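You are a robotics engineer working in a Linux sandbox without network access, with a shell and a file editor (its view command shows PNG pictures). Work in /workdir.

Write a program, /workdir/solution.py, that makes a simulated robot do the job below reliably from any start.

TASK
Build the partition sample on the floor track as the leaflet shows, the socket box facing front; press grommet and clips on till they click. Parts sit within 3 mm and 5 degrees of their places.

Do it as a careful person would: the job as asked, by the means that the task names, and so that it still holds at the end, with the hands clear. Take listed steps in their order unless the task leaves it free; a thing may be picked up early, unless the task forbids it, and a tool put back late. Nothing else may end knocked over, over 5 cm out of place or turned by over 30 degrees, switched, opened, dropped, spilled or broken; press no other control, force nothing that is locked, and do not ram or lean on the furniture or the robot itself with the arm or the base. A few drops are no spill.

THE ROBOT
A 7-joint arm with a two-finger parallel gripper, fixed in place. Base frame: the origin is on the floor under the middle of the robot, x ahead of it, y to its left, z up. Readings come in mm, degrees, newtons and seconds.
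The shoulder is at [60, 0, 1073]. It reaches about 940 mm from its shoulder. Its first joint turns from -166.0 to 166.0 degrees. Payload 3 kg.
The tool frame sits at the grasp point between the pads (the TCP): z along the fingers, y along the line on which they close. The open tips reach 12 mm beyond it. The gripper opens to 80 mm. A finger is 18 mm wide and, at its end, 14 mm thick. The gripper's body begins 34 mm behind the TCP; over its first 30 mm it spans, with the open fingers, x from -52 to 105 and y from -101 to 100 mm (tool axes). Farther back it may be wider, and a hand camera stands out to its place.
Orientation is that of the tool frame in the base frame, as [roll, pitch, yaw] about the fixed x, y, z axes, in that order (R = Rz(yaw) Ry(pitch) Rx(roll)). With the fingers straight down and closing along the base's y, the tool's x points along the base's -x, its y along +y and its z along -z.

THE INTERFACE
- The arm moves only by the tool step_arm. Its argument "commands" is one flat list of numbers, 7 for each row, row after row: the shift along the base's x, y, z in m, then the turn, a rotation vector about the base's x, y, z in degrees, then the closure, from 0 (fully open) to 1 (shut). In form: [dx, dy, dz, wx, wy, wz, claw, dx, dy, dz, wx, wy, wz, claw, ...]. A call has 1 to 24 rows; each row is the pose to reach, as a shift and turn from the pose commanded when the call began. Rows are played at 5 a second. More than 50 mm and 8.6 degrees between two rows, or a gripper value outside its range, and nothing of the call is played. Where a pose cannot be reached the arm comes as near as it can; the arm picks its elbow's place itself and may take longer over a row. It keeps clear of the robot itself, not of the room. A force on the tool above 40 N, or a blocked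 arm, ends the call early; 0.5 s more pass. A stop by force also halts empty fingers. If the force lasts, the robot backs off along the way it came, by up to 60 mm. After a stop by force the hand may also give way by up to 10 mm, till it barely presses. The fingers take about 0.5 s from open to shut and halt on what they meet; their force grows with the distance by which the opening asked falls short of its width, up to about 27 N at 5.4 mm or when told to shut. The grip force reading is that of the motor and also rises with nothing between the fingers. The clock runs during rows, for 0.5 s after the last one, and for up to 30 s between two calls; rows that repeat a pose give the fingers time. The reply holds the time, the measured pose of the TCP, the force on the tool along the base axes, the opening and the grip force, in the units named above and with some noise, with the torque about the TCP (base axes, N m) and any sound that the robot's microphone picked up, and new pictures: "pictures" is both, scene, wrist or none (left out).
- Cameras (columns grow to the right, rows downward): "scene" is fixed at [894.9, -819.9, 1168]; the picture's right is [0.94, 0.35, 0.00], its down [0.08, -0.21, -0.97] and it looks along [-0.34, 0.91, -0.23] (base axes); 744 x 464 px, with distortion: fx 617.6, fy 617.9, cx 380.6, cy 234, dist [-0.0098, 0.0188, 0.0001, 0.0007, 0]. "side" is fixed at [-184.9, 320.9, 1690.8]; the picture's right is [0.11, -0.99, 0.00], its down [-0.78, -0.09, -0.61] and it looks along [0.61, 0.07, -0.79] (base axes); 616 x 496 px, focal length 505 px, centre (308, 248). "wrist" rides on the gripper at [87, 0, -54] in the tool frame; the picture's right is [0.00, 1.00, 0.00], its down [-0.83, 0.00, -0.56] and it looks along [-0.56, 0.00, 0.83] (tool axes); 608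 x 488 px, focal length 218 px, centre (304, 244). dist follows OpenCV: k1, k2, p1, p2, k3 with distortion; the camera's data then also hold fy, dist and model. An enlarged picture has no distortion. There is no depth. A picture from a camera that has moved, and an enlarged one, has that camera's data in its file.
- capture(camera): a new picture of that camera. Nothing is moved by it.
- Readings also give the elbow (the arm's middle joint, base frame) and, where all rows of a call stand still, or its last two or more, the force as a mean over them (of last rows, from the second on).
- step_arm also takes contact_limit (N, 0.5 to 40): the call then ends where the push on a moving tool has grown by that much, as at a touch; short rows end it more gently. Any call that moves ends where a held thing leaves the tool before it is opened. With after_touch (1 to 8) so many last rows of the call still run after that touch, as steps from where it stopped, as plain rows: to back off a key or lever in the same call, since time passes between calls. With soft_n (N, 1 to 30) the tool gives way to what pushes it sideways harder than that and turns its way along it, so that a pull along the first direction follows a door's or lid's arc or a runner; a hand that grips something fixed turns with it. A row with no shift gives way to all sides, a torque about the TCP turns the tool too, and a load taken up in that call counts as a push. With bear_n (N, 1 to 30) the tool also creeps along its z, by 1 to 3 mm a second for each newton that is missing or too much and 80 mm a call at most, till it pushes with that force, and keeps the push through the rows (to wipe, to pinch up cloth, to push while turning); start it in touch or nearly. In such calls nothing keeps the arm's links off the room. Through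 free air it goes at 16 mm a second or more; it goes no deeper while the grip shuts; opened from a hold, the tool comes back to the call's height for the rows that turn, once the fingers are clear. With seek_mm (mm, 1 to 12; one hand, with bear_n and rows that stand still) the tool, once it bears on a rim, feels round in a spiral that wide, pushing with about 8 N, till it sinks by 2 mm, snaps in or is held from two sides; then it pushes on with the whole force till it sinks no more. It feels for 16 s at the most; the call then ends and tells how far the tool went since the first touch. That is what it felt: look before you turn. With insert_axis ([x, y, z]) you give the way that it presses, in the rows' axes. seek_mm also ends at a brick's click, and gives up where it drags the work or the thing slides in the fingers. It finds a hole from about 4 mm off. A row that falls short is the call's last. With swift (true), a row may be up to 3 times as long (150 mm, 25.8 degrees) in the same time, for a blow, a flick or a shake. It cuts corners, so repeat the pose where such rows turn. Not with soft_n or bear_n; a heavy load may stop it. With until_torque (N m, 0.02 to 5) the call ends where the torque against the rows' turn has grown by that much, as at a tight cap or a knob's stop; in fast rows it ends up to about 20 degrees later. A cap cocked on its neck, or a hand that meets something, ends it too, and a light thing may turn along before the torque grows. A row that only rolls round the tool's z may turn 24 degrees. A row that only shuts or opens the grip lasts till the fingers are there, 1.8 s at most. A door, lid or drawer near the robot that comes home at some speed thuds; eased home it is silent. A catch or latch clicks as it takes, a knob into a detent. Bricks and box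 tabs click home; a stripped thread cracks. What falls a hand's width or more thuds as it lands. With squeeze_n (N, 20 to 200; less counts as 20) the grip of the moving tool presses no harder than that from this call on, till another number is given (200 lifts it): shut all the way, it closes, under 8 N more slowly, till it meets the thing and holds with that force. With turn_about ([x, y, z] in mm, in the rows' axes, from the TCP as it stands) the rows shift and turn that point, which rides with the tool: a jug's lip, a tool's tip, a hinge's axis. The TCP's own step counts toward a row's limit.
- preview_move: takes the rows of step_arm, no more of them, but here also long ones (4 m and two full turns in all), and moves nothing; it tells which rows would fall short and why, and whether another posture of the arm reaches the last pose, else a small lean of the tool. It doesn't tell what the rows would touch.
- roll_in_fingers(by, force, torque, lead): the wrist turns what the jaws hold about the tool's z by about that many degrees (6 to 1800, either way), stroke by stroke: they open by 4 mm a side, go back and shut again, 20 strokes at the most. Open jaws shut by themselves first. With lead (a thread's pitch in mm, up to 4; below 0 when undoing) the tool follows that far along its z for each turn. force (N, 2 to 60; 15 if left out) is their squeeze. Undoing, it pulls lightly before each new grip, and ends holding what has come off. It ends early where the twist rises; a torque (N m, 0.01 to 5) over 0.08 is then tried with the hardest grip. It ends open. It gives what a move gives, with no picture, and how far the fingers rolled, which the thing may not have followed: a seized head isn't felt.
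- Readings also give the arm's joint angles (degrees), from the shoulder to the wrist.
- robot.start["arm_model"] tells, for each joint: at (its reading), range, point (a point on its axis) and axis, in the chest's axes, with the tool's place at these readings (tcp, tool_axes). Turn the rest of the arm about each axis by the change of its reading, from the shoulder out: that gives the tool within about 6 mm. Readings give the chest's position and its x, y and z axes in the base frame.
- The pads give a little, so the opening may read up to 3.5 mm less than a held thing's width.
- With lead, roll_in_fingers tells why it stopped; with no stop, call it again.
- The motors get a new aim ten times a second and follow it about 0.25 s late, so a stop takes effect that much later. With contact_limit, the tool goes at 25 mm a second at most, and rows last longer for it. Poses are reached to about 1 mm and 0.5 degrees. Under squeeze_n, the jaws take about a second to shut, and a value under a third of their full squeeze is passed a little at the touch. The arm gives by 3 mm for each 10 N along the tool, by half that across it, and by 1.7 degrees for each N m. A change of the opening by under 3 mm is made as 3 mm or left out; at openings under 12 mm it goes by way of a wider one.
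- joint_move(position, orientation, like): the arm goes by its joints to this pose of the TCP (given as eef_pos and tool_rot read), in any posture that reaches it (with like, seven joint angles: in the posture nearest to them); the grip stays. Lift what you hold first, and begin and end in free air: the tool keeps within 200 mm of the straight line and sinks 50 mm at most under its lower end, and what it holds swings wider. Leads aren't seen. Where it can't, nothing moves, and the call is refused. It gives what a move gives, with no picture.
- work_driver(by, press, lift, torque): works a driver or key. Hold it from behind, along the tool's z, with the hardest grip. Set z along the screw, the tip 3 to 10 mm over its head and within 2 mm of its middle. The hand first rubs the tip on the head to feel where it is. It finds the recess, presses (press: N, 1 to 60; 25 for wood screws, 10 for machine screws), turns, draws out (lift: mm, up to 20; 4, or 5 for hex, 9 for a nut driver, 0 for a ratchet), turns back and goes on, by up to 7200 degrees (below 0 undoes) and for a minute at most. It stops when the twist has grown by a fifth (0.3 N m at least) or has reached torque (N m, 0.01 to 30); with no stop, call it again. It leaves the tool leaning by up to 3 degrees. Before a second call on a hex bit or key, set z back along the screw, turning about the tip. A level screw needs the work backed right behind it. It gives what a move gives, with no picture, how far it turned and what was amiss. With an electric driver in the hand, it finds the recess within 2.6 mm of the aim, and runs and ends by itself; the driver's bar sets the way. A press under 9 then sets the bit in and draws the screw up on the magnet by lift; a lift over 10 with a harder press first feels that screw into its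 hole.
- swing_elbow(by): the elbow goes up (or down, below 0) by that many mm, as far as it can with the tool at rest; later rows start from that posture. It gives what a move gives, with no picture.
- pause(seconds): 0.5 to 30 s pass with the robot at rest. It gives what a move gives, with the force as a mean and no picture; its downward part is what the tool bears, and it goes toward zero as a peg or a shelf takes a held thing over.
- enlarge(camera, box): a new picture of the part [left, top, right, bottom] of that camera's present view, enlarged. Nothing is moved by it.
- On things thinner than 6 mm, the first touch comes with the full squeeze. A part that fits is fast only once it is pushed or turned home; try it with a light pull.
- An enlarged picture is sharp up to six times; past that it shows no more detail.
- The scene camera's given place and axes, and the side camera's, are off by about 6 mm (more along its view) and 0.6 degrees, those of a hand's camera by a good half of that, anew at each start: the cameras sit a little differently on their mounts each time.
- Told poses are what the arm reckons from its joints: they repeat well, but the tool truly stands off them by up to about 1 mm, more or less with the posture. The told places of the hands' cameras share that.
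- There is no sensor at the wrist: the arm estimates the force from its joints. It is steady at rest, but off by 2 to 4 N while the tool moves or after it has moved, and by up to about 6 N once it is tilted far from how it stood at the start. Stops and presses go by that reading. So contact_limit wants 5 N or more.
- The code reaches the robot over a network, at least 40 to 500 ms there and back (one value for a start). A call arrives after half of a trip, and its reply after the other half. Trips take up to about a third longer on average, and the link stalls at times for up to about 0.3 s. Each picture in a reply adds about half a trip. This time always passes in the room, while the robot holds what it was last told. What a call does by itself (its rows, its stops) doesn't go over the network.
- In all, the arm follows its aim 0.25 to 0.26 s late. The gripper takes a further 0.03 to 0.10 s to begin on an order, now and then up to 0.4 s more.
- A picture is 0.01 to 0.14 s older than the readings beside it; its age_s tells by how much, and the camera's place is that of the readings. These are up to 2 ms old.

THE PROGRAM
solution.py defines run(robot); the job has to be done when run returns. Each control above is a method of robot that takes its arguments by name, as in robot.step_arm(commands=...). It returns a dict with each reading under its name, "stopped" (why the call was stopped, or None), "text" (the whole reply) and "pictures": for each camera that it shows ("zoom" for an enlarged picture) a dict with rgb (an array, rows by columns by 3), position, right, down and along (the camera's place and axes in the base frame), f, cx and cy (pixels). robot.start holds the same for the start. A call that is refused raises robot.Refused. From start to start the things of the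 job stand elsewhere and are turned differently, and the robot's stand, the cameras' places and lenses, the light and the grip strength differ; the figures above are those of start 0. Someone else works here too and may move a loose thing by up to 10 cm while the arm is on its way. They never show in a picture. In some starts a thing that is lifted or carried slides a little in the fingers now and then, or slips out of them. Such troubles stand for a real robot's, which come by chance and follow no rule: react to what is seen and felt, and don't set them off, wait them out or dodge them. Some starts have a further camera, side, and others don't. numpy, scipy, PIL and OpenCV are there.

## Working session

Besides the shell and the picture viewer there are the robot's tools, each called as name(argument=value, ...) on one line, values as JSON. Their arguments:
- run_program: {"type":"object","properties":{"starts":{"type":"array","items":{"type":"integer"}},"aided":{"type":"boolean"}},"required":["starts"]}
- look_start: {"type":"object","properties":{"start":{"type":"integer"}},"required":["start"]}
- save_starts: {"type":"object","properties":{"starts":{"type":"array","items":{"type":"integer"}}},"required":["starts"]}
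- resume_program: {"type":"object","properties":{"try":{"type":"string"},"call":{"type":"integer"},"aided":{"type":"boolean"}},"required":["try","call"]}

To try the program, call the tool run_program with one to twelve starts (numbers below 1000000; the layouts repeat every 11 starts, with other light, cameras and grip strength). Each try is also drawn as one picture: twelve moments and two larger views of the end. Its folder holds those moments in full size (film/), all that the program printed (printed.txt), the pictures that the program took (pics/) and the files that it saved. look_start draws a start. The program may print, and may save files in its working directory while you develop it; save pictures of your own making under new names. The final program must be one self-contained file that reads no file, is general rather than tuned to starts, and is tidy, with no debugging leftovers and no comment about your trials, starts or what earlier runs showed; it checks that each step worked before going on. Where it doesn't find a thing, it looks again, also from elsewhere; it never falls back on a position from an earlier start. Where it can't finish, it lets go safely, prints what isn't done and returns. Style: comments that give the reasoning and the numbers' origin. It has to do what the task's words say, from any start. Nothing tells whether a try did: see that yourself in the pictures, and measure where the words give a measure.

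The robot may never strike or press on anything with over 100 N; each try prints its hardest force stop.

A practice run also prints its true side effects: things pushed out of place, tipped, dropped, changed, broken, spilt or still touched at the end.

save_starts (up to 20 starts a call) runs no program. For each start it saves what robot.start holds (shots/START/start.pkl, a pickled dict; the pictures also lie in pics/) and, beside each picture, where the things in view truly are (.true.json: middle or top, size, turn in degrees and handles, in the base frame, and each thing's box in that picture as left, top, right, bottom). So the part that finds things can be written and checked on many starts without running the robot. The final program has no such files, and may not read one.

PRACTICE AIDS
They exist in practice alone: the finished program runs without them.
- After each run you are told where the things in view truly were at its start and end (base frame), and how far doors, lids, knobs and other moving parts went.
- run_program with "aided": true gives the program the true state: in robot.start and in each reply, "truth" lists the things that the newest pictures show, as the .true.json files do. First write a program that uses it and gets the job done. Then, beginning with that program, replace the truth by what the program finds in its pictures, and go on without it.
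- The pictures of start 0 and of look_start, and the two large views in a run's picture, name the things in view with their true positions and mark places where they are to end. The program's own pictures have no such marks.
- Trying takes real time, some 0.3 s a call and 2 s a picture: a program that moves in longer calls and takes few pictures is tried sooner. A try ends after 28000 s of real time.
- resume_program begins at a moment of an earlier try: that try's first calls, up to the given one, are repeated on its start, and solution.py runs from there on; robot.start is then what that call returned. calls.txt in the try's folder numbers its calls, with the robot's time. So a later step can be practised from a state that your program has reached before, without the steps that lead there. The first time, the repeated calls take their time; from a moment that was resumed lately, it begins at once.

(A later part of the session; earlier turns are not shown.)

```bash
cd /workdir && cat src/c_parts.py src/d_view.py
```

```text
# ---------------------------------------------------------------------------
# The kit. Sizes were measured on enlarged pictures of the parts. Each shape has
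# its origin in the middle of its foot and stands as it does in the finished
# sample: x along the track to the right, y to the back, z up.
# ---------------------------------------------------------------------------

PLATE = 18.0             # thickness of the floor track's plate; the sample's origin is on top of it


def make_base():
    solids = [block(both(165), both(70), (-PLATE, 0)), block(both(131), both(25), (0, 2))]
    lines = frame(both(165), both(70), 0)
    for s in both(1):
        solids += [
            block(both(131), (s * 24.8, s * 26.4), (0, 28)),                       # the track's flange
            np.vstack([block(both(132), (s * 40.2, s * 50.2), (0, 16)),            # the board's rail
                       block(both(132), (s * 42.8, s * 47.8), [20])]),
            np.vstack([block((s * 18.1, s * 92.9), both(24.8), (2, 17)),           # the block of a bay
                       block((s * 20, s * 91), both(24.8), [20])]),
            block((s * 129.1, s * 132), both(24.8), (2, 21))]                      # the track's end
        solids += [block((s * 132, s * 141), (t * 26.5, t * 50.2), (0, 22)) for t in both(1)]
        lines += [((-130, s * y, 20), (130, s * y, 20)) for y in (42.8, 47.8)]
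        lines += [((s * x, -23, z), (s * x, 23, z)) for x, z in ((18.1, 17), (20, 20), (91, 20), (92.9, 17))]
    screws = [(x, y, 0.8, 3.9) for x in both(154) for y in both(59)]
    return Shape(solids, lines, screws, spacing=4)


def make_stud():
    """A channel that opens toward +x."""
    x, y, lip, t, top = 17.5, 24, 17, 1.3, 130
    solids = [block((-x, t - x), both(y), (0, top))]
    for s in both(1):
        solids += [block(both(x), (s * y, s * (y - t)), (0, top)), block((x - t, x), (s * y, s * lip), (0, top))]
    outer = [(x, lip), (x, y), (-x, y), (-x, -y), (x, -y), (x, -lip)]
    inner = [(x - t, lip), (x - t, y - t), (t - x, y - t), (t - x, t - y), (x - t, t - y), (x - t, -lip)]
    lines = posts(outer, (0, top))
    for outline, z in itertools.product((outer, inner), (0, top)):
        lines += path((a, b, z) for a, b in outline)
    return Shape(solids, lines, spacing=2.5, trim=1)


def make_box():
    """Open toward -y, with the conduit's collar on top."""
    body = both(37), both(23.5), (0, 74)
    return Shape([block(*body), drum(14.1, (74, 85))], cage(*body), [(0, 0, 85, 14.1), (0, 0, 85, 12.8)])


def make_wool():
    """Its edges are rounded, so they show a little inside its size."""
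    body = both(36), both(22.5), (0.5, 106.5)
    return Shape([block(*body)], cage(*body), trim=6)


def make_head():
    """A channel that opens downward, with the grommet's hole and two pins for the clips."""
    x, y, top = 131, 26.4, 26
    solids = [block(both(x), both(y), (top - 2, top))] + [drum(2.5, (top, 34), at) for at in both(100)]
    solids += [block(both(x), (s * y, s * (y - 1.6)), (0, top)) for s in both(1)]
    lines = frame(both(x), both(y), top) + posts(itertools.product(both(x), both(y)), (0, top))
    lines += [((-x, s, 0), (x, s, 0)) for s in both(y)]
    return Shape(solids, lines, [(55.5, 0, top, 13.1)])


def make_grommet():
    return Shape([drum(17.5, (7, 16)), drum(13, (0, 7))], (), [(0, 0, 16, 17.5), (0, 0, 16, 13), (0, 0, 7, 17.5)],
                 [(0, 0, 17.5, 7, 16)], spacing=2)


def make_conduit():
    rings = [(0, 0, z, r) for z in (0, 90) for r in (10, 7.9)]
    return Shape([drum(10, (0, 90))], (), rings, [(0, 0, 10, 0, 90)])


def make_board(window):
    body = both(131), both(6.25), (0, 134)
    lines = cage(*body)
    for y in body[1] if window else ():
        lines += path([(21, y, 29), (90, y, 29), (90, y, 91), (21, y, 91)], True)
    return Shape([block(*body)], lines, spacing=4)


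def make_clip():
    """A bridge across the partition; its legs taper at their ends."""
    x, y, inner, back, top = 11, 44.6, 40.4, 20.5, 31
    solids = [block(both(x), both(y), (back, top))]
    outline = [(-y, 0), (-y, top), (y, top), (y, 0), (y - 1, 0), (inner, 8), (inner, back),
               (-inner, back), (-inner, 8), (1 - y, 0)]
    lines = [((-x, a, b), (x, a, b)) for a, b in outline[:4]]
    for s in both(1):
        solids.append(np.vstack([block(both(x), (s * y, s * inner), (8, back)),
                                 block(both(x), (s * y, s * (y - 1)), [0])]))
        lines += [edge for edge in path(((s * x, a, b) for a, b in outline), True)
                  if np.linalg.norm(np.subtract(*edge)) > 3]
    return Shape(solids, lines, [(0, 0, top, 3.1)], spacing=2, trim=1)


# Two parallel faces that the pads can take: they close along the y of axes; xs and zs bound the
# faces. A round one may be turned about the part's z. cost says how much worse it is than the best.
Pinch = collections.namedtuple('Pinch', 'axes width xs zs cost round', defaults=(0.0, False))
ALONG_X, ALONG_Y, ALONG_Z = turn('z', 90), np.eye(4), turn('x', 90)


class Kind:
    """A sort of part. twins: the turns about its middle that leave it the same. rests: the turns
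    with which it lies still on the bench. heft: how much a grip off its middle matters."""

    def __init__(self, name, shape, pinches, twins=(), rests=(), heft=1.0):
        self.name, self.shape, self.pinches, self.heft = name, shape, pinches, heft
        middle = shift(*shape.middle)
        self.twins = [np.eye(4)] + [middle @ twin @ inv(middle) for twin in twins]
        self.rests = [np.eye(4)] + list(rests)


HALF_X, HALF_Y, HALF_Z = (turn(axis, 180) for axis in 'xyz')
SPINS = [turn('z', angle) for angle in range(30, 360, 30)]
BASE = make_base()
STUD = Kind('stud', make_stud(),
            [Pinch(ALONG_Y, 48, both(17.5), (0, 130))]
            + [Pinch(ALONG_X, 35, lip, (0, 130), 1.0) for lip in ((17, 24), (-24, -17))],
            [HALF_X], [turn('y', 90), turn('y', -90), turn('x', 90)])
WOOL = Kind('wool', make_wool(),
            [Pinch(ALONG_Y, 46, both(34), (2, 105)), Pinch(ALONG_X, 73, both(21), (2, 105), 2.0)],
            [HALF_X, HALF_Y, HALF_Z], [turn('x', 90), turn('y', 90)], 0.5)
BOX = Kind('box', make_box(),
           [Pinch(ALONG_Y, 47, both(37), (66, 74)), Pinch(ALONG_X, 74, both(23.5), (0, 74), 2.0),
            Pinch(ALONG_Y, 28.2, both(4), (74, 85), 1.0, True)],
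           [], [turn('x', 90), turn('x', -90), turn('y', 90), turn('y', -90)])
HEAD = Kind('head track', make_head(),
            [Pinch(ALONG_Y, 52.8, both(131), (0, 26)), Pinch(shift(z=13) @ ALONG_Z, 26, both(90), (18, 26.4), 2.0),
             Pinch(shift(z=13) @ ALONG_Z, 26, both(90), (-26.4, -18), 2.0)],
            [], [turn('x', 90), turn('x', -90), HALF_X], 2.0)
GROMMET = Kind('grommet', make_grommet(),
               [Pinch(ALONG_Y, 35, both(5), (7, 16), 0.0, True)], SPINS, [HALF_X, turn('x', 90)])
CONDUIT = Kind('conduit', make_conduit(), [Pinch(ALONG_Y, 20, both(5), (0, 90), 0.0, True)],
               SPINS + [HALF_X] + [HALF_X @ spin for spin in SPINS], [turn('x', 90)], 0.5)
GREEN = Kind('green board', make_board(True), [Pinch(ALONG_Y, 12.5, both(131), (92, 134))], heft=2.0)
PINK = Kind('pink board', make_board(False), [Pinch(ALONG_Y, 12.5, both(131), (92, 134))], heft=2.0)
CLIP = Kind('clip', make_clip(),
            [Pinch(ALONG_X, 22, both(44.6), (20.5, 31)), Pinch(shift(z=25.75) @ ALONG_Z, 10.5, both(11), both(40))]
            + [Pinch(shift(y=y), 4.2, both(11), (3, 20.5), 1.0) for y in both(42.5)],
            [HALF_Z], [turn('y', 90), HALF_Y], 0.2)

# The leaflet's steps, in its order. entry: how far above its place a part first meets the sample.
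# guides: the parts that it has to fit between or onto, and along: in which of x and y they bind it.
# loose: how far above its place the fingers let go of it, as there is no room for them lower down.
Place = collections.namedtuple('Place', 'name kind pose entry guides along loose clicks',
                               defaults=((), (1, 1), 0.0, False))
STUDS = 'left stud', 'middle stud', 'right stud'
PLACES = [
    Place('left stud', STUD, shift(-111, 0, 2), 26),
    Place('middle stud', STUD, shift(0, 0, 2), 26),
    Place('right stud', STUD, shift(111, 0, 2) @ HALF_Z, 26),
    Place('wool', WOOL, shift(-55.5, 0, 20), 112, STUDS[:2], (1, 0)),
    Place('socket box', BOX, shift(55.5, 0, 20), 112, STUDS[1:], (1, 0)),
    Place('head track', HEAD, shift(0, 0, 108), 24, STUDS, (0, 1)),
    Place('grommet', GROMMET, shift(55.5, 0, 127), 7, ['head track'], loose=2, clicks=True),
    Place('conduit', CONDUIT, shift(55.5, 0, 94), 49, ['grommet']),
    Place('green board', GREEN, shift(0, -33.3, 0), 134, loose=14),
    Place('pink board', PINK, shift(0, 33.3, 0), 134, loose=14),
    Place('left clip', CLIP, shift(-100, 0, 113.5), 20.5, ['head track'], loose=5, clicks=True),
    Place('right clip', CLIP, shift(100, 0, 113.5), 20.5, ['head track'], loose=5, clicks=True)]
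PLACE = {place.name: place for place in PLACES}


class Part(Thing):
    def __init__(self, kind, pose):
        super().__init__(kind.shape, pose)
        self.kind = kind


# ---------------------------------------------------------------------------
# Seeing: a shape's edges are laid over the pictures and moved till they match.
# ---------------------------------------------------------------------------


class Mount:
    """How the hand camera truly sits against its told pose: a shift and a rotation vector."""

    def __init__(self):
        self.six = np.zeros(6)
        self.spread = np.r_[[4.0] * 3, [np.radians(0.4)] * 3]     # from the data sheet


class View:
    """One picture with its camera. tool and width are the hand's, if the camera rides on it."""

    def __init__(self, picture, mount=None, tool=None, width=None):
        self.rgb = np.ascontiguousarray(picture['rgb'])
        self.f, self.centre = picture['f'], np.array([picture['cx'], picture['cy']])
        self.told = shift(*picture['position'])
        axes = np.array([picture[k] for k in ('right', 'down', 'along')]).T
        self.told[:3, :3] = Rotation.from_matrix(axes).as_matrix()
        self.mount, self.tool, self.width = mount, tool, width
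        self.hand = [] if tool is None else hand_at(tool, width)[:2]

    def image(self):
        """The logarithm makes an edge in shadow count like one in the light."""
        return np.log(self.rgb.astype(np.float32) + 25)

    def grain(self):
        """The picture's noise, as the typical slope left after smoothing."""
        slope = np.diff(cv2.GaussianBlur(self.image, (0, 0), 1.2), axis=1)
        return float(np.median(np.linalg.norm(slope, axis=2)))

    @property
    def camera(self):
        return self.told if self.mount is None else self.told @ twist(self.mount.six)

    def project(self, points):
        """Pixel places (0, 0 is the middle of the first pixel) and depths."""
        local = apply(inv(self.camera), points)
        depth = local[..., 2]
        return self.centre - 0.5 + self.f * local[..., :2] / np.maximum(depth, 1e-3)[..., None], depth

    def inside(self, pixels, margin=2):
        rows, columns = self.rgb.shape[:2]
        return ((pixels >= margin) & (pixels <= (columns - 1 - margin, rows - 1 - margin))).all(-1)

    def rays(self, pixels):
        local = np.c_[(pixels - self.centre + 0.5) / self.f, np.ones(len(pixels))]
        return local @ self.camera[:3, :3].T

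    def hidden(self, points, things, grow):
        """Which points have one of these things between them and the camera."""
        eye = self.camera[:3, 3]
        out = np.zeros(len(points), bool)
        rays = unit(points - eye)
        for thing in things:
            pose = thing.pose_in(self)
            to = apply(pose, thing.shape.middle) - eye
            near = (np.linalg.norm(np.cross(rays, to), axis=1) < thing.shape.radius + abs(grow)) & ~out
            if near.any():
                back = inv(pose)
                out[near] = thing.shape.cut(apply(back, eye), apply(back, points[near]), grow) < 1
        return out


def read(image, pixels):
    """The picture's values at these places (rows by columns by 2), interpolated."""
    pixels = pixels.astype(np.float32)
    return cv2.remap(image, pixels[..., 0], pixels[..., 1], cv2.INTER_LINEAR, borderMode=cv2.BORDER_REPLICATE)


class Trace:
    """The picture's edges that lie within reach (mm) of a thing's own edges, looked for across them."""

    def __init__(self, thing, view, others, reach):
        self.thing, self.view = thing, view
        pose = thing.pose_in(view)
        local, along, line = thing.shape.edges(apply(inv(pose), view.camera[:3, 3]))
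        points = apply(pose, local)
        pixels, depth = view.project(points)
        tangent = view.project(apply(pose, local + along))[0] - pixels
        scale = view.f / np.maximum(depth, 1)
        # An edge that points at the camera has no direction in the picture.
        keep = (depth > 20) & view.inside(pixels, 4) & (np.linalg.norm(tangent, axis=1) > 0.2 * scale)
        keep[keep] = ~view.hidden(points[keep], [thing], -0.12)
        keep[keep] = ~view.hidden(points[keep], [o for o in others if o is not thing], -0.3)
        keep[keep] = ~view.hidden(points[keep], view.hand, 1.5)
        self.local, self.line, self.pixels, self.scale = local[keep], line[keep], pixels[keep], scale[keep]
        self.count = int(keep.sum())
        if not self.count:
            return
        tangent = unit(tangent[keep])
        self.normal = tangent[:, ::-1] * (-1, 1)
        half = int(np.clip(reach * np.median(self.scale), 2, 80)) + 3
        across = np.arange(-half, half + 1.0)
        profile = np.mean([read(view.image, (self.pixels + step * tangent)[:, None]
                                + across[:, None] * self.normal[:, None]) for step in range(-3, 4)], axis=0)
        slope = np.linalg.norm(ndimage.gaussian_filter1d(profile, 0.9, axis=1, order=1), axis=2)
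        left, mid, right = slope[:, :-2], slope[:, 1:-1], slope[:, 2:]
        floor = max(0.008, 2.2 * view.grain)
        strength = np.where((mid > left) & (mid >= right) & (mid > floor), mid, 0)
        place = across[1:-1] + 0.5 * (left - right) / np.minimum(left - 2 * mid + right, -1e-9)
        best = np.argsort(-strength, axis=1)[:, :4 + half // 8]
        strength = np.take_along_axis(strength, best, 1)
        self.offsets = np.take_along_axis(place, best, 1)
        self.trust = strength ** 2 / (strength ** 2 + (2 * floor) ** 2)

    def match(self, slack):
        """For each point: the miss (mm) to the likeliest edge, its weight, and the point in the camera's frame."""
        view = self.view
        seen = apply(inv(view.camera) @ self.thing.pose_in(view), self.local)
        pixels = view.centre - 0.5 + view.f * seen[:, :2] / seen[:, 2:]
        misses = (self.offsets - ((pixels - self.pixels) * self.normal).sum(1)[:, None]) / self.scale[:, None]
        slack = np.maximum(slack, 0.8 / self.scale)[:, None]
        weights = self.trust * np.exp(-0.5 * np.minimum((misses / slack) ** 2, 60))
        best = weights.argmax(1)[:, None]
        return np.take_along_axis(misses, best, 1)[:, 0], np.take_along_axis(weights, best, 1)[:, 0], seen

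    def slopes(self, seen):
        """How a shift of each point, in the camera's frame, moves it across its edge."""
        return np.c_[self.normal, -(self.normal * seen[:, :2]).sum(1) / seen[:, 2]]


def agreement(thing, views, others=(), slack=0.5):
    """The share of a thing's visible edges that the pictures bear out, and how many points were judged."""
    traces = [t for t in (Trace(thing, v, others, 2 * slack) for v in views) if t.count]
    count = sum(t.count for t in traces)
    return sum(t.match(slack)[1].sum() for t in traces) / max(count, 1), count


def search(thing, axes, moves, odds, views, others=(), reach=15.0, slack=0.8):
    """Tries many moves of a thing at once (poses in axes, each with its odds) and makes the best."""
    score = np.zeros(len(moves))
    for view in views:
        trace = Trace(thing, view, others, reach)
        some = np.arange(0, trace.count, 1 + trace.count // 150)
        if not trace.count:
            continue
        poses = inv(view.camera) @ thing.pose_in(view) @ axes @ moves @ inv(axes)
        seen = trace.local[some] @ poses[:, :3, :3].transpose(0, 2, 1) + poses[:, None, :3, 3]
        pixels = view.centre - 0.5 + view.f * seen[..., :2] / np.maximum(seen[..., 2:], 1)
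        across = ((pixels - trace.pixels[some]) * trace.normal[some]).sum(-1)
        misses = (trace.offsets[some] - across[..., None]) / trace.scale[some, None] / slack
        score += (trace.trust[some] / (1 + misses ** 2)).max(-1).mean(-1)
    thing.pose = thing.pose @ axes @ moves[np.argmax(score * odds)] @ inv(axes)


def fit(jobs, views, others=(), slacks=(2.0, 1.0, 0.5, 0.25), mount=None, wobble=0.0):
    """Moves things till their edges lie on those in the pictures.

    jobs: (thing, frame, spread): the thing may shift along and turn about the axes of frame
    (given in the thing's own), by about spread (three mm, three degrees).
    With mount, the camera's seat is fitted too; wobble (mm) lets each view stand off its told place.
    Returns the covariance of all unknowns."""
    spread = [np.r_[s[:3], np.radians(s[3:])] for _, _, s in jobs]
    spread = np.concatenate(spread + [mount.spread if mount else np.zeros(6), np.full(3 * len(views), wobble)])
    stiffness = 1 / np.maximum(spread, 1e-7) ** 2
    state = np.zeros(len(spread))
    seat = 6 * len(jobs)
    if mount:
        state[seat:seat + 6] = mount.six
    told = [v.told.copy() for v in views]
    normal = np.diag(stiffness)
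    for slack in slacks:
        traces = [(j, k, Trace(job[0], v, others, 2.5 * slack))
                  for j, job in enumerate(jobs) for k, v in enumerate(views)]
        for _ in range(4):
            normal, pull = np.diag(stiffness), -stiffness * state
            for j, k, trace in traces:
                if not trace.count:
                    continue
                thing, axes, _ = jobs[j]
                miss, weight, seen = trace.match(slack)
                slope = trace.slopes(seen)
                camera = trace.view.camera
                own = slope @ (inv(camera) @ thing.pose_in(trace.view) @ axes)[:3, :3]
                rows = np.c_[own, np.cross(apply(inv(axes), trace.local), own),
                             -slope, -np.cross(seen, slope), -(slope @ camera[:3, :3].T) * (not thing.held)]
                index = np.r_[6 * j + np.arange(6), seat + np.arange(6), seat + 6 + 3 * k + np.arange(3)]
                # Neighbouring points share their errors: about 15 mm of edge make one measurement.
                weight = weight * thing.shape.spacing / 15 / np.maximum(0.5 * slack, 0.4 / trace.scale) ** 2
                normal[np.ix_(index, index)] += rows.T @ (rows * weight[:, None])
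                pull[index] += rows.T @ (weight * miss)
            step = np.linalg.solve(normal, pull)
            state += step
            for j, (thing, axes, _) in enumerate(jobs):
                thing.pose = thing.pose @ axes @ twist(step[6 * j:6 * j + 6]) @ inv(axes)
            if mount:
                mount.six = state[seat:seat + 6].copy()
            for k, view in enumerate(views):
                view.told = shift(*state[seat + 6 + 3 * k:][:3]) @ told[k]
    for view, pose in zip(views, told):
        view.told = pose
    return np.linalg.inv(normal)
```

```bash
cd /workdir && cat src/f_arm.py src/g_moves.py
```

```text
# ---------------------------------------------------------------------------
# The arm: its geometry, and the calls that move it.
# ---------------------------------------------------------------------------


def pointing_down(yaw, lean=0.0):
    """A tool whose camera looks toward yaw; lean above 0 lifts the camera and steepens its view."""
    return turn('z', yaw) @ np.diag([-1.0, 1, -1, 1]) @ turn('y', lean)


class Chain:
    """The joints as the robot describes them; all methods work on many postures at once."""

    def __init__(self, start):
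        model = start['arm_model']
        chest = shift(*start['chest position'])
        chest[:3, :3] = np.array(start['chest axes']).T
        self.at = np.array(model['at'])
        self.points = apply(chest, model['point'])
        self.axes = unit(np.array(model['axis']) @ chest[:3, :3].T)
        self.tool = shift(*model['tcp'])
        self.tool[:3, :3] = Rotation.from_matrix(np.array(model['tool_axes']).T).as_matrix()
        self.tool = chest @ self.tool
        self.shoulder = self.points[0]
        # The robot picks its own elbow, so leave it room at every stop. The arm is fully
        # stretched with the fourth joint at 27 degrees.
        self.low, self.high = (np.array(model['range']) + (9, -9)).T
        self.low[3] = 36
        wrist = apply(inv(self.tool), self.points[4])
        self.wrist_aside, self.wrist_back = np.hypot(*wrist[:2]), -wrist[2]
        self.span = np.linalg.norm(self.forward(self.low[None])[1][0, 4] - self.shoulder)

    def may_reach(self, poses):
        """A quick test that sorts out tool poses whose wrist lies beyond the stretched arm."""
        to = self.shoulder - poses[:, :3, 3] + self.wrist_back * poses[:, :3, 2]
        along = (to * poses[:, :3, 2]).sum(1)
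        return np.hypot(np.linalg.norm(np.cross(to, poses[:, :3, 2]), axis=1) - self.wrist_aside, along) < self.span

    def forward(self, joints):
        """The tool's poses, and the joints' points and axes."""
        n = len(joints)
        pose = np.tile(np.eye(4), (n, 1, 1))
        points, axes = np.zeros((n, 7, 3)), np.zeros((n, 7, 3))
        for i, angle in enumerate(np.radians(joints - self.at).T):
            points[:, i] = pose[:, :3, :3] @ self.points[i] + pose[:, :3, 3]
            axes[:, i] = pose[:, :3, :3] @ self.axes[i]
            cross = np.cross(np.eye(3), self.axes[i])
            step = np.tile(np.eye(4), (n, 1, 1))
            step[:, :3, :3] += np.sin(angle)[:, None, None] * cross + (1 - np.cos(angle))[:, None, None] * (cross @ cross)
            step[:, :3, 3] = self.points[i] - step[:, :3, :3] @ self.points[i]
            pose = pose @ step
        return pose @ self.tool, points, axes

    def solve(self, goals, near=None):
        """Postures with the elbow up for these tool poses, and which of them are reached."""
        goals = np.array(goals)
        if near is None:
            wrist = goals[:, :3, 3] - 200 * goals[:, :3, 2] - self.shoulder
            azimuth = heading(wrist.T)
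            roll = (azimuth - heading(goals[:, :3, 1].T) + 90 + 225) % 360 - 225
            joints = np.tile([0.0, 15, 0, 105, 0, 60, 0], (len(goals), 1))
            joints[:, 0], joints[:, 6] = azimuth, roll
        else:
            joints = np.array(np.broadcast_to(near, (len(goals), 7)), float)
        for step in range(45):
            joints = np.clip(joints, self.low, self.high)
            poses, points, axes = self.forward(joints)
            # A radian of turn counts like 300 mm of way.
            error = np.c_[goals[:, :3, 3] - poses[:, :3, 3], 300 * Rotation.from_matrix(
                goals[:, :3, :3] @ poses[:, :3, :3].transpose(0, 2, 1)).as_rotvec()]
            slopes = np.concatenate([np.cross(axes, poses[:, None, :3, 3] - points), 300 * axes], 2)
            ease = np.zeros_like(joints)
            if step < 30:
                ease[:, 2] = -0.3 * joints[:, 2]
                ease += 0.3 * (np.clip(joints, self.low + 15, self.high - 15) - joints)
            ease = np.radians(ease)
            rest = error - np.einsum('nj,njk->nk', ease, slopes)
            share = np.linalg.solve(slopes.transpose(0, 2, 1) @ slopes + 100 * np.eye(6), rest[..., None])
            change = np.degrees(ease + (slopes @ share)[..., 0])
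            joints = joints + change / np.maximum(1, np.abs(change).max(1, keepdims=True) / 25)
        return np.clip(joints, self.low, self.high), np.linalg.norm(error, axis=1) < 1

    def strain(self, joints):
        """0 for an easy posture, about 1 for each joint at its stop."""
        room = np.minimum(joints - self.low, self.high - joints)
        return (np.clip(1 - room / 25, 0, 1) ** 2).sum(-1) + (joints[..., 2] / 60) ** 2 + (joints[..., 4] / 120) ** 2

    def forearm(self, joints):
        """Middles of balls of 75 mm that hold the forearm and the wrist."""
        points = self.forward(np.atleast_2d(joints))[1]
        return np.stack([points[:, 4] + share * (points[:, 3] - points[:, 4]) for share in (0, 0.2, 0.4, 0.7)], 1)


class Arm:
    """Moves are given from the measured pose, so a call that stopped short leaves no error behind."""

    def __init__(self, robot):
        self.robot = robot
        self.chain = Chain(robot.start)
        self.mount = Mount()
        self.opening = 80.0
        self.clicks = 0
        self.note(robot.start)
        self.lens = robot.start['pictures']['wrist']
        self.seat = inv(self.pose) @ View(self.lens).told

    def note(self, reply):
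        self.pose = shift(*reply['eef_pos'])
        self.pose[:3, :3] = Rotation.from_euler('xyz', reply['tool_rot'], degrees=True).as_matrix()
        self.joints = np.array(reply['joint angles'])
        self.width, self.squeeze = reply['width'], reply['grasp_force']
        self.force, self.torque = np.array(reply['wrist_force']), np.array(reply['ft_torque'])
        self.stopped = reply['stopped']
        self.text = reply['text']
        self.clicks += 'click' in self.text
        trace('reply', {k: v for k, v in reply.items() if k not in KNOWN and v})  # DEV
        return reply

    def follow(self, poses, **options):
        """Plays these tool poses as rows; False if the robot stopped on the way."""
        poses = list(poses)
        while poses:
            rows, start = [], self.pose
            for pose in poses[:24]:
                rows += list((pose[:3, 3] - start[:3, 3]) / 1000)
                rows += list(Rotation.from_matrix(pose[:3, :3] @ start[:3, :3].T).as_rotvec(degrees=True))
                rows.append(1 - self.opening / 80)
            poses = poses[24:]
            self.note(self.robot.step_arm(commands=[float(v) for v in rows], **options))
            if self.stopped or 'out of reach' in self.text:
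                return False
        return True

    def line(self, goal, step=25.0, **options):
        """Goes straight to a pose, by step mm a row."""
        way, angle = apart(self.pose, goal)
        n = int(max(way / step, angle / min(6, step))) + 1
        return self.follow([between(self.pose, goal, (i + 1) / n) for i in range(n)], **options)

    def feel(self, goal, step=4.0, limit=8.0):
        """Goes straight to a pose unless it touches something. The force reading wanders by 4 N."""
        return self.line(goal, step, contact_limit=limit)

    def lift_elbow(self):
        """The robot lets its elbow sink sideways as the wrist turns, which costs reach."""
        if abs(self.joints[2]) > 12:
            before = self.joints  # DEV
            self.note(self.robot.swing_elbow(by=200))
            trace('elbow', before, '->', self.joints)  # DEV

    def settle(self, goal, within=0.2):
        """Takes out the last half millimetre that a move leaves."""
        for _ in range(3):
            way, angle = apart(self.pose, goal)
            if (way < within and angle < 0.15) or not self.line(goal):
                break

    def grip(self, opening):
        self.opening = float(np.clip(opening, 0, 80))
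        self.follow([self.pose] * 3)

    def rest(self):
        """Lets the arm come to rest and returns the mean force on it."""
        self.note(self.robot.pause(seconds=0.5))
        return self.force

    def imagine(self, tool, width=None):
        """The view that the hand camera would have from a tool pose, without a picture."""
        camera = tool @ self.seat
        picture = dict(self.lens, position=camera[:3, 3], right=camera[:3, 0], down=camera[:3, 1], along=camera[:3, 2])
        return View(picture, self.mount, tool, self.width if width is None else width)

    def photo(self, points=None):
        """A picture by the hand camera, enlarged to these points or else whole."""
        rows, columns = self.lens['rgb'].shape[:2]
        size = np.array([columns, rows])
        low, span = np.zeros(2), size
        if points is not None:
            pixels = np.clip(self.imagine(self.pose).project(points)[0], 0, size)
            # Enlarging is sharp up to six times; the margin covers the camera's seat.
            span = size * np.clip(((np.ptp(pixels, axis=0) + 14) / size).max(), 1 / 6, 1)
            low = np.clip((pixels.min(0) + pixels.max(0) - span) / 2, 0, size - span)
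        reply = self.robot.enlarge(camera='wrist', box=[int(v) for v in np.r_[low, low + span]])
        view = View(reply['pictures']['zoom'], self.mount, self.pose, self.width)
        keep(view, reply)  # DEV
        return view


# ---------------------------------------------------------------------------
# Moving about the bench without touching anything.
# ---------------------------------------------------------------------------

BENCH = 740.0            # the bench top's height; the fit of the floor track refines it
TALLEST = 142.0          # no loose thing stands higher over the bench than a board in its rack
# The robot's own column, and the mast on the back corner of its stand.
STAND = Thing(Shape([drum(105, (740, 1170), 60, 0), drum(30, (740, 1800), -165, 170)]), np.eye(4))


class Trouble(Exception):
    """A step that didn't work out; the job looks again and goes on from what it sees."""


def straight(start, end, step):
    n = int(apart(start, end)[0] / step) + 1
    return [between(start, end, (i + 1) / n) for i in range(n)]


class Mover:
    """Knows what stands on the bench and takes the hand, and what it holds, round it."""

    def __init__(self, robot):
        self.arm = Arm(robot)
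        self.chain = self.arm.chain
        self.bench = BENCH
        self.fixtures = []       # the floor track, the leaflet, the stands
        self.parts = []
        self.held = None

    def things(self, but=()):
        return [t for t in self.fixtures + self.parts if t is not self.held and t not in but]

    def moving(self, tool):
        """The hand and its load with the tool at this pose."""
        return hand_at(tool, self.arm.width) + ([Thing(self.held.shape, tool @ self.held.pose)] if self.held else [])

    def arm_room(self, joints, things):
        """The gap between the forearm and these things or the bench."""
        balls = self.chain.forearm(joints).reshape(-1, 3)
        gaps = [t.shape.gap(apply(inv(t.pose), balls)).min() for t in things]
        return min(gaps + [balls[:, 2].min() - self.bench]) - 75

    def room(self, poses, joints, enough=25.0):
        """The smallest gap along a way. Loose things may have been moved since they were
        seen, so all that moves should also stay over the tallest of them."""
        things = self.things()
        least = min(enough, self.arm_room(joints, things))
        for pose in poses:
            moving = self.moving(pose)
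            least = min(clearance(moving, things + [STAND], least), max(lowest(moving) - self.bench - TALLEST + 15, 8))
        return least

    def sweep(self, start, end, joints, end_joints):
        """Tool poses along which the joints turn evenly; that way the wrist unwinds as it must."""
        poses = self.chain.forward(np.linspace(joints, end_joints, 100))[0]
        # Rows of 32 mm or 7 degrees at most, shorter at both ends so that the load isn't jerked.
        steps = [max(way / 32, angle / 7, 1e-6) for way, angle in map(apart, poses[:-1], poses[1:])]
        done = np.r_[0, np.cumsum(steps)]
        n = int(done[-1]) + 3
        pace = np.minimum(1, np.minimum(np.arange(1, n + 1), np.arange(n, 0, -1)) / 3)
        shares = np.interp(np.cumsum(pace) / pace.sum() * done[-1], done, np.linspace(0, 1, 100))
        joints = joints + np.outer(shares, end_joints - joints)
        # The model is a millimetre off; blend that out so that both ends are exact.
        first, last = inv(poses[0]) @ start, inv(poses[-1]) @ end
        poses = self.chain.forward(joints)[0]
        return [pose @ between(first, last, share) for pose, share in zip(poses, shares)], joints

    def raised(self, pose, height, near=None):
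        """A pose over the given one at which all that moves is this high over the bench, and its
        posture. It is drawn toward the robot, or away from it, if the arm needs that."""
        inward = unit((self.chain.shoulder - pose[:3, 3]) * (1, 1, 0))
        rise = max(0, self.bench + height - lowest(self.moving(pose)))
        poses = [shift(*inward * way) @ shift(z=rise) @ pose for way in (0, 15, 30, 60, 120, 200, -40)]
        joints, reached = self.chain.solve(poses, near)
        for i in np.flatnonzero(reached):
            return poses[i], joints[i]
        return None

    def way(self, goal, joints, height):
        """Straight up to a height, across, and straight down: the room that it leaves and its three legs."""
        arm = self.arm
        start = self.raised(arm.pose, height, arm.joints) if height else (arm.pose, arm.joints)
        end = self.raised(goal, height) if height else (goal, joints)
        if not start or not end:
            return -1, None
        up, down = straight(arm.pose, start[0], 20), straight(end[0], goal, 20)
        across, postures = self.sweep(start[0], end[0], start[1], end[1])
        things = self.things() + [STAND]
        if height and min(clearance(self.moving(pose), things, 2) for pose in up + down[:-1]) < 0:
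            return -1, None
        return self.room(across, postures), (up, across, down)

    def travel(self, goal):
        """Takes the tool to a pose in free air by the lowest way that is clear."""
        arm = self.arm
        joints, reached = self.chain.solve([goal])
        if not reached[0]:
            raise Trouble('a pose is out of reach')
        best = -1, None
        for height in (0, 165, 215, 290, 370):
            room, legs = self.way(goal, joints[0], height)
            if room > best[0] + 2:
                best = room, legs
            if room >= 24:
                break
        if best[0] < 3:
            raise Trouble('there is no clear way')
        up, across, down = best[1]
        done = arm.follow(up + across)
        if done:
            arm.lift_elbow()
            done = len(down) == 1 and apart(arm.pose, goal)[0] < 1.5 or arm.follow(down)
        trace('travel', len(up), len(across), len(down), 'room %.0f' % best[0], arm.joints)  # DEV
        if not done or apart(arm.pose, goal)[0] > 5:
            raise Trouble('the arm stopped on its way: %s' % (arm.stopped or 'out of reach'))

    def facing(self, target, yaw, lean, distance):
        """The tool pose that has target 14 degrees above the picture's middle, well clear of the fingers."""
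        pose = pointing_down(yaw, lean)
        return shift(*target - apply(pose @ self.arm.seat, distance * unit(np.array([0, -0.25, 1])))) @ pose

    def turn_to(self, target, yaw, lean, distance):
        """Brings the camera to face target, as near to this yaw and lean as is easy; False if it can't."""
        tries = np.array(list(itertools.product(range(-180, 180, 15), range(-30, 41, 10), (1, 1.3))))
        poses = [self.facing(target, yaw + turned, leant, distance * farther) for turned, leant, farther in tries]
        joints, reached = self.chain.solve(poses)
        cost = np.abs(tries[:, 0]) / 45 + np.abs(tries[:, 1] - lean) / 12 + 4 * tries[:, 2] + self.chain.strain(joints)
        for i in np.argsort(cost):
            if reached[i] and self.room([poses[i]], joints[i]) >= 24:
                self.travel(poses[i])
                self.arm.rest()
                return True
        return False
```

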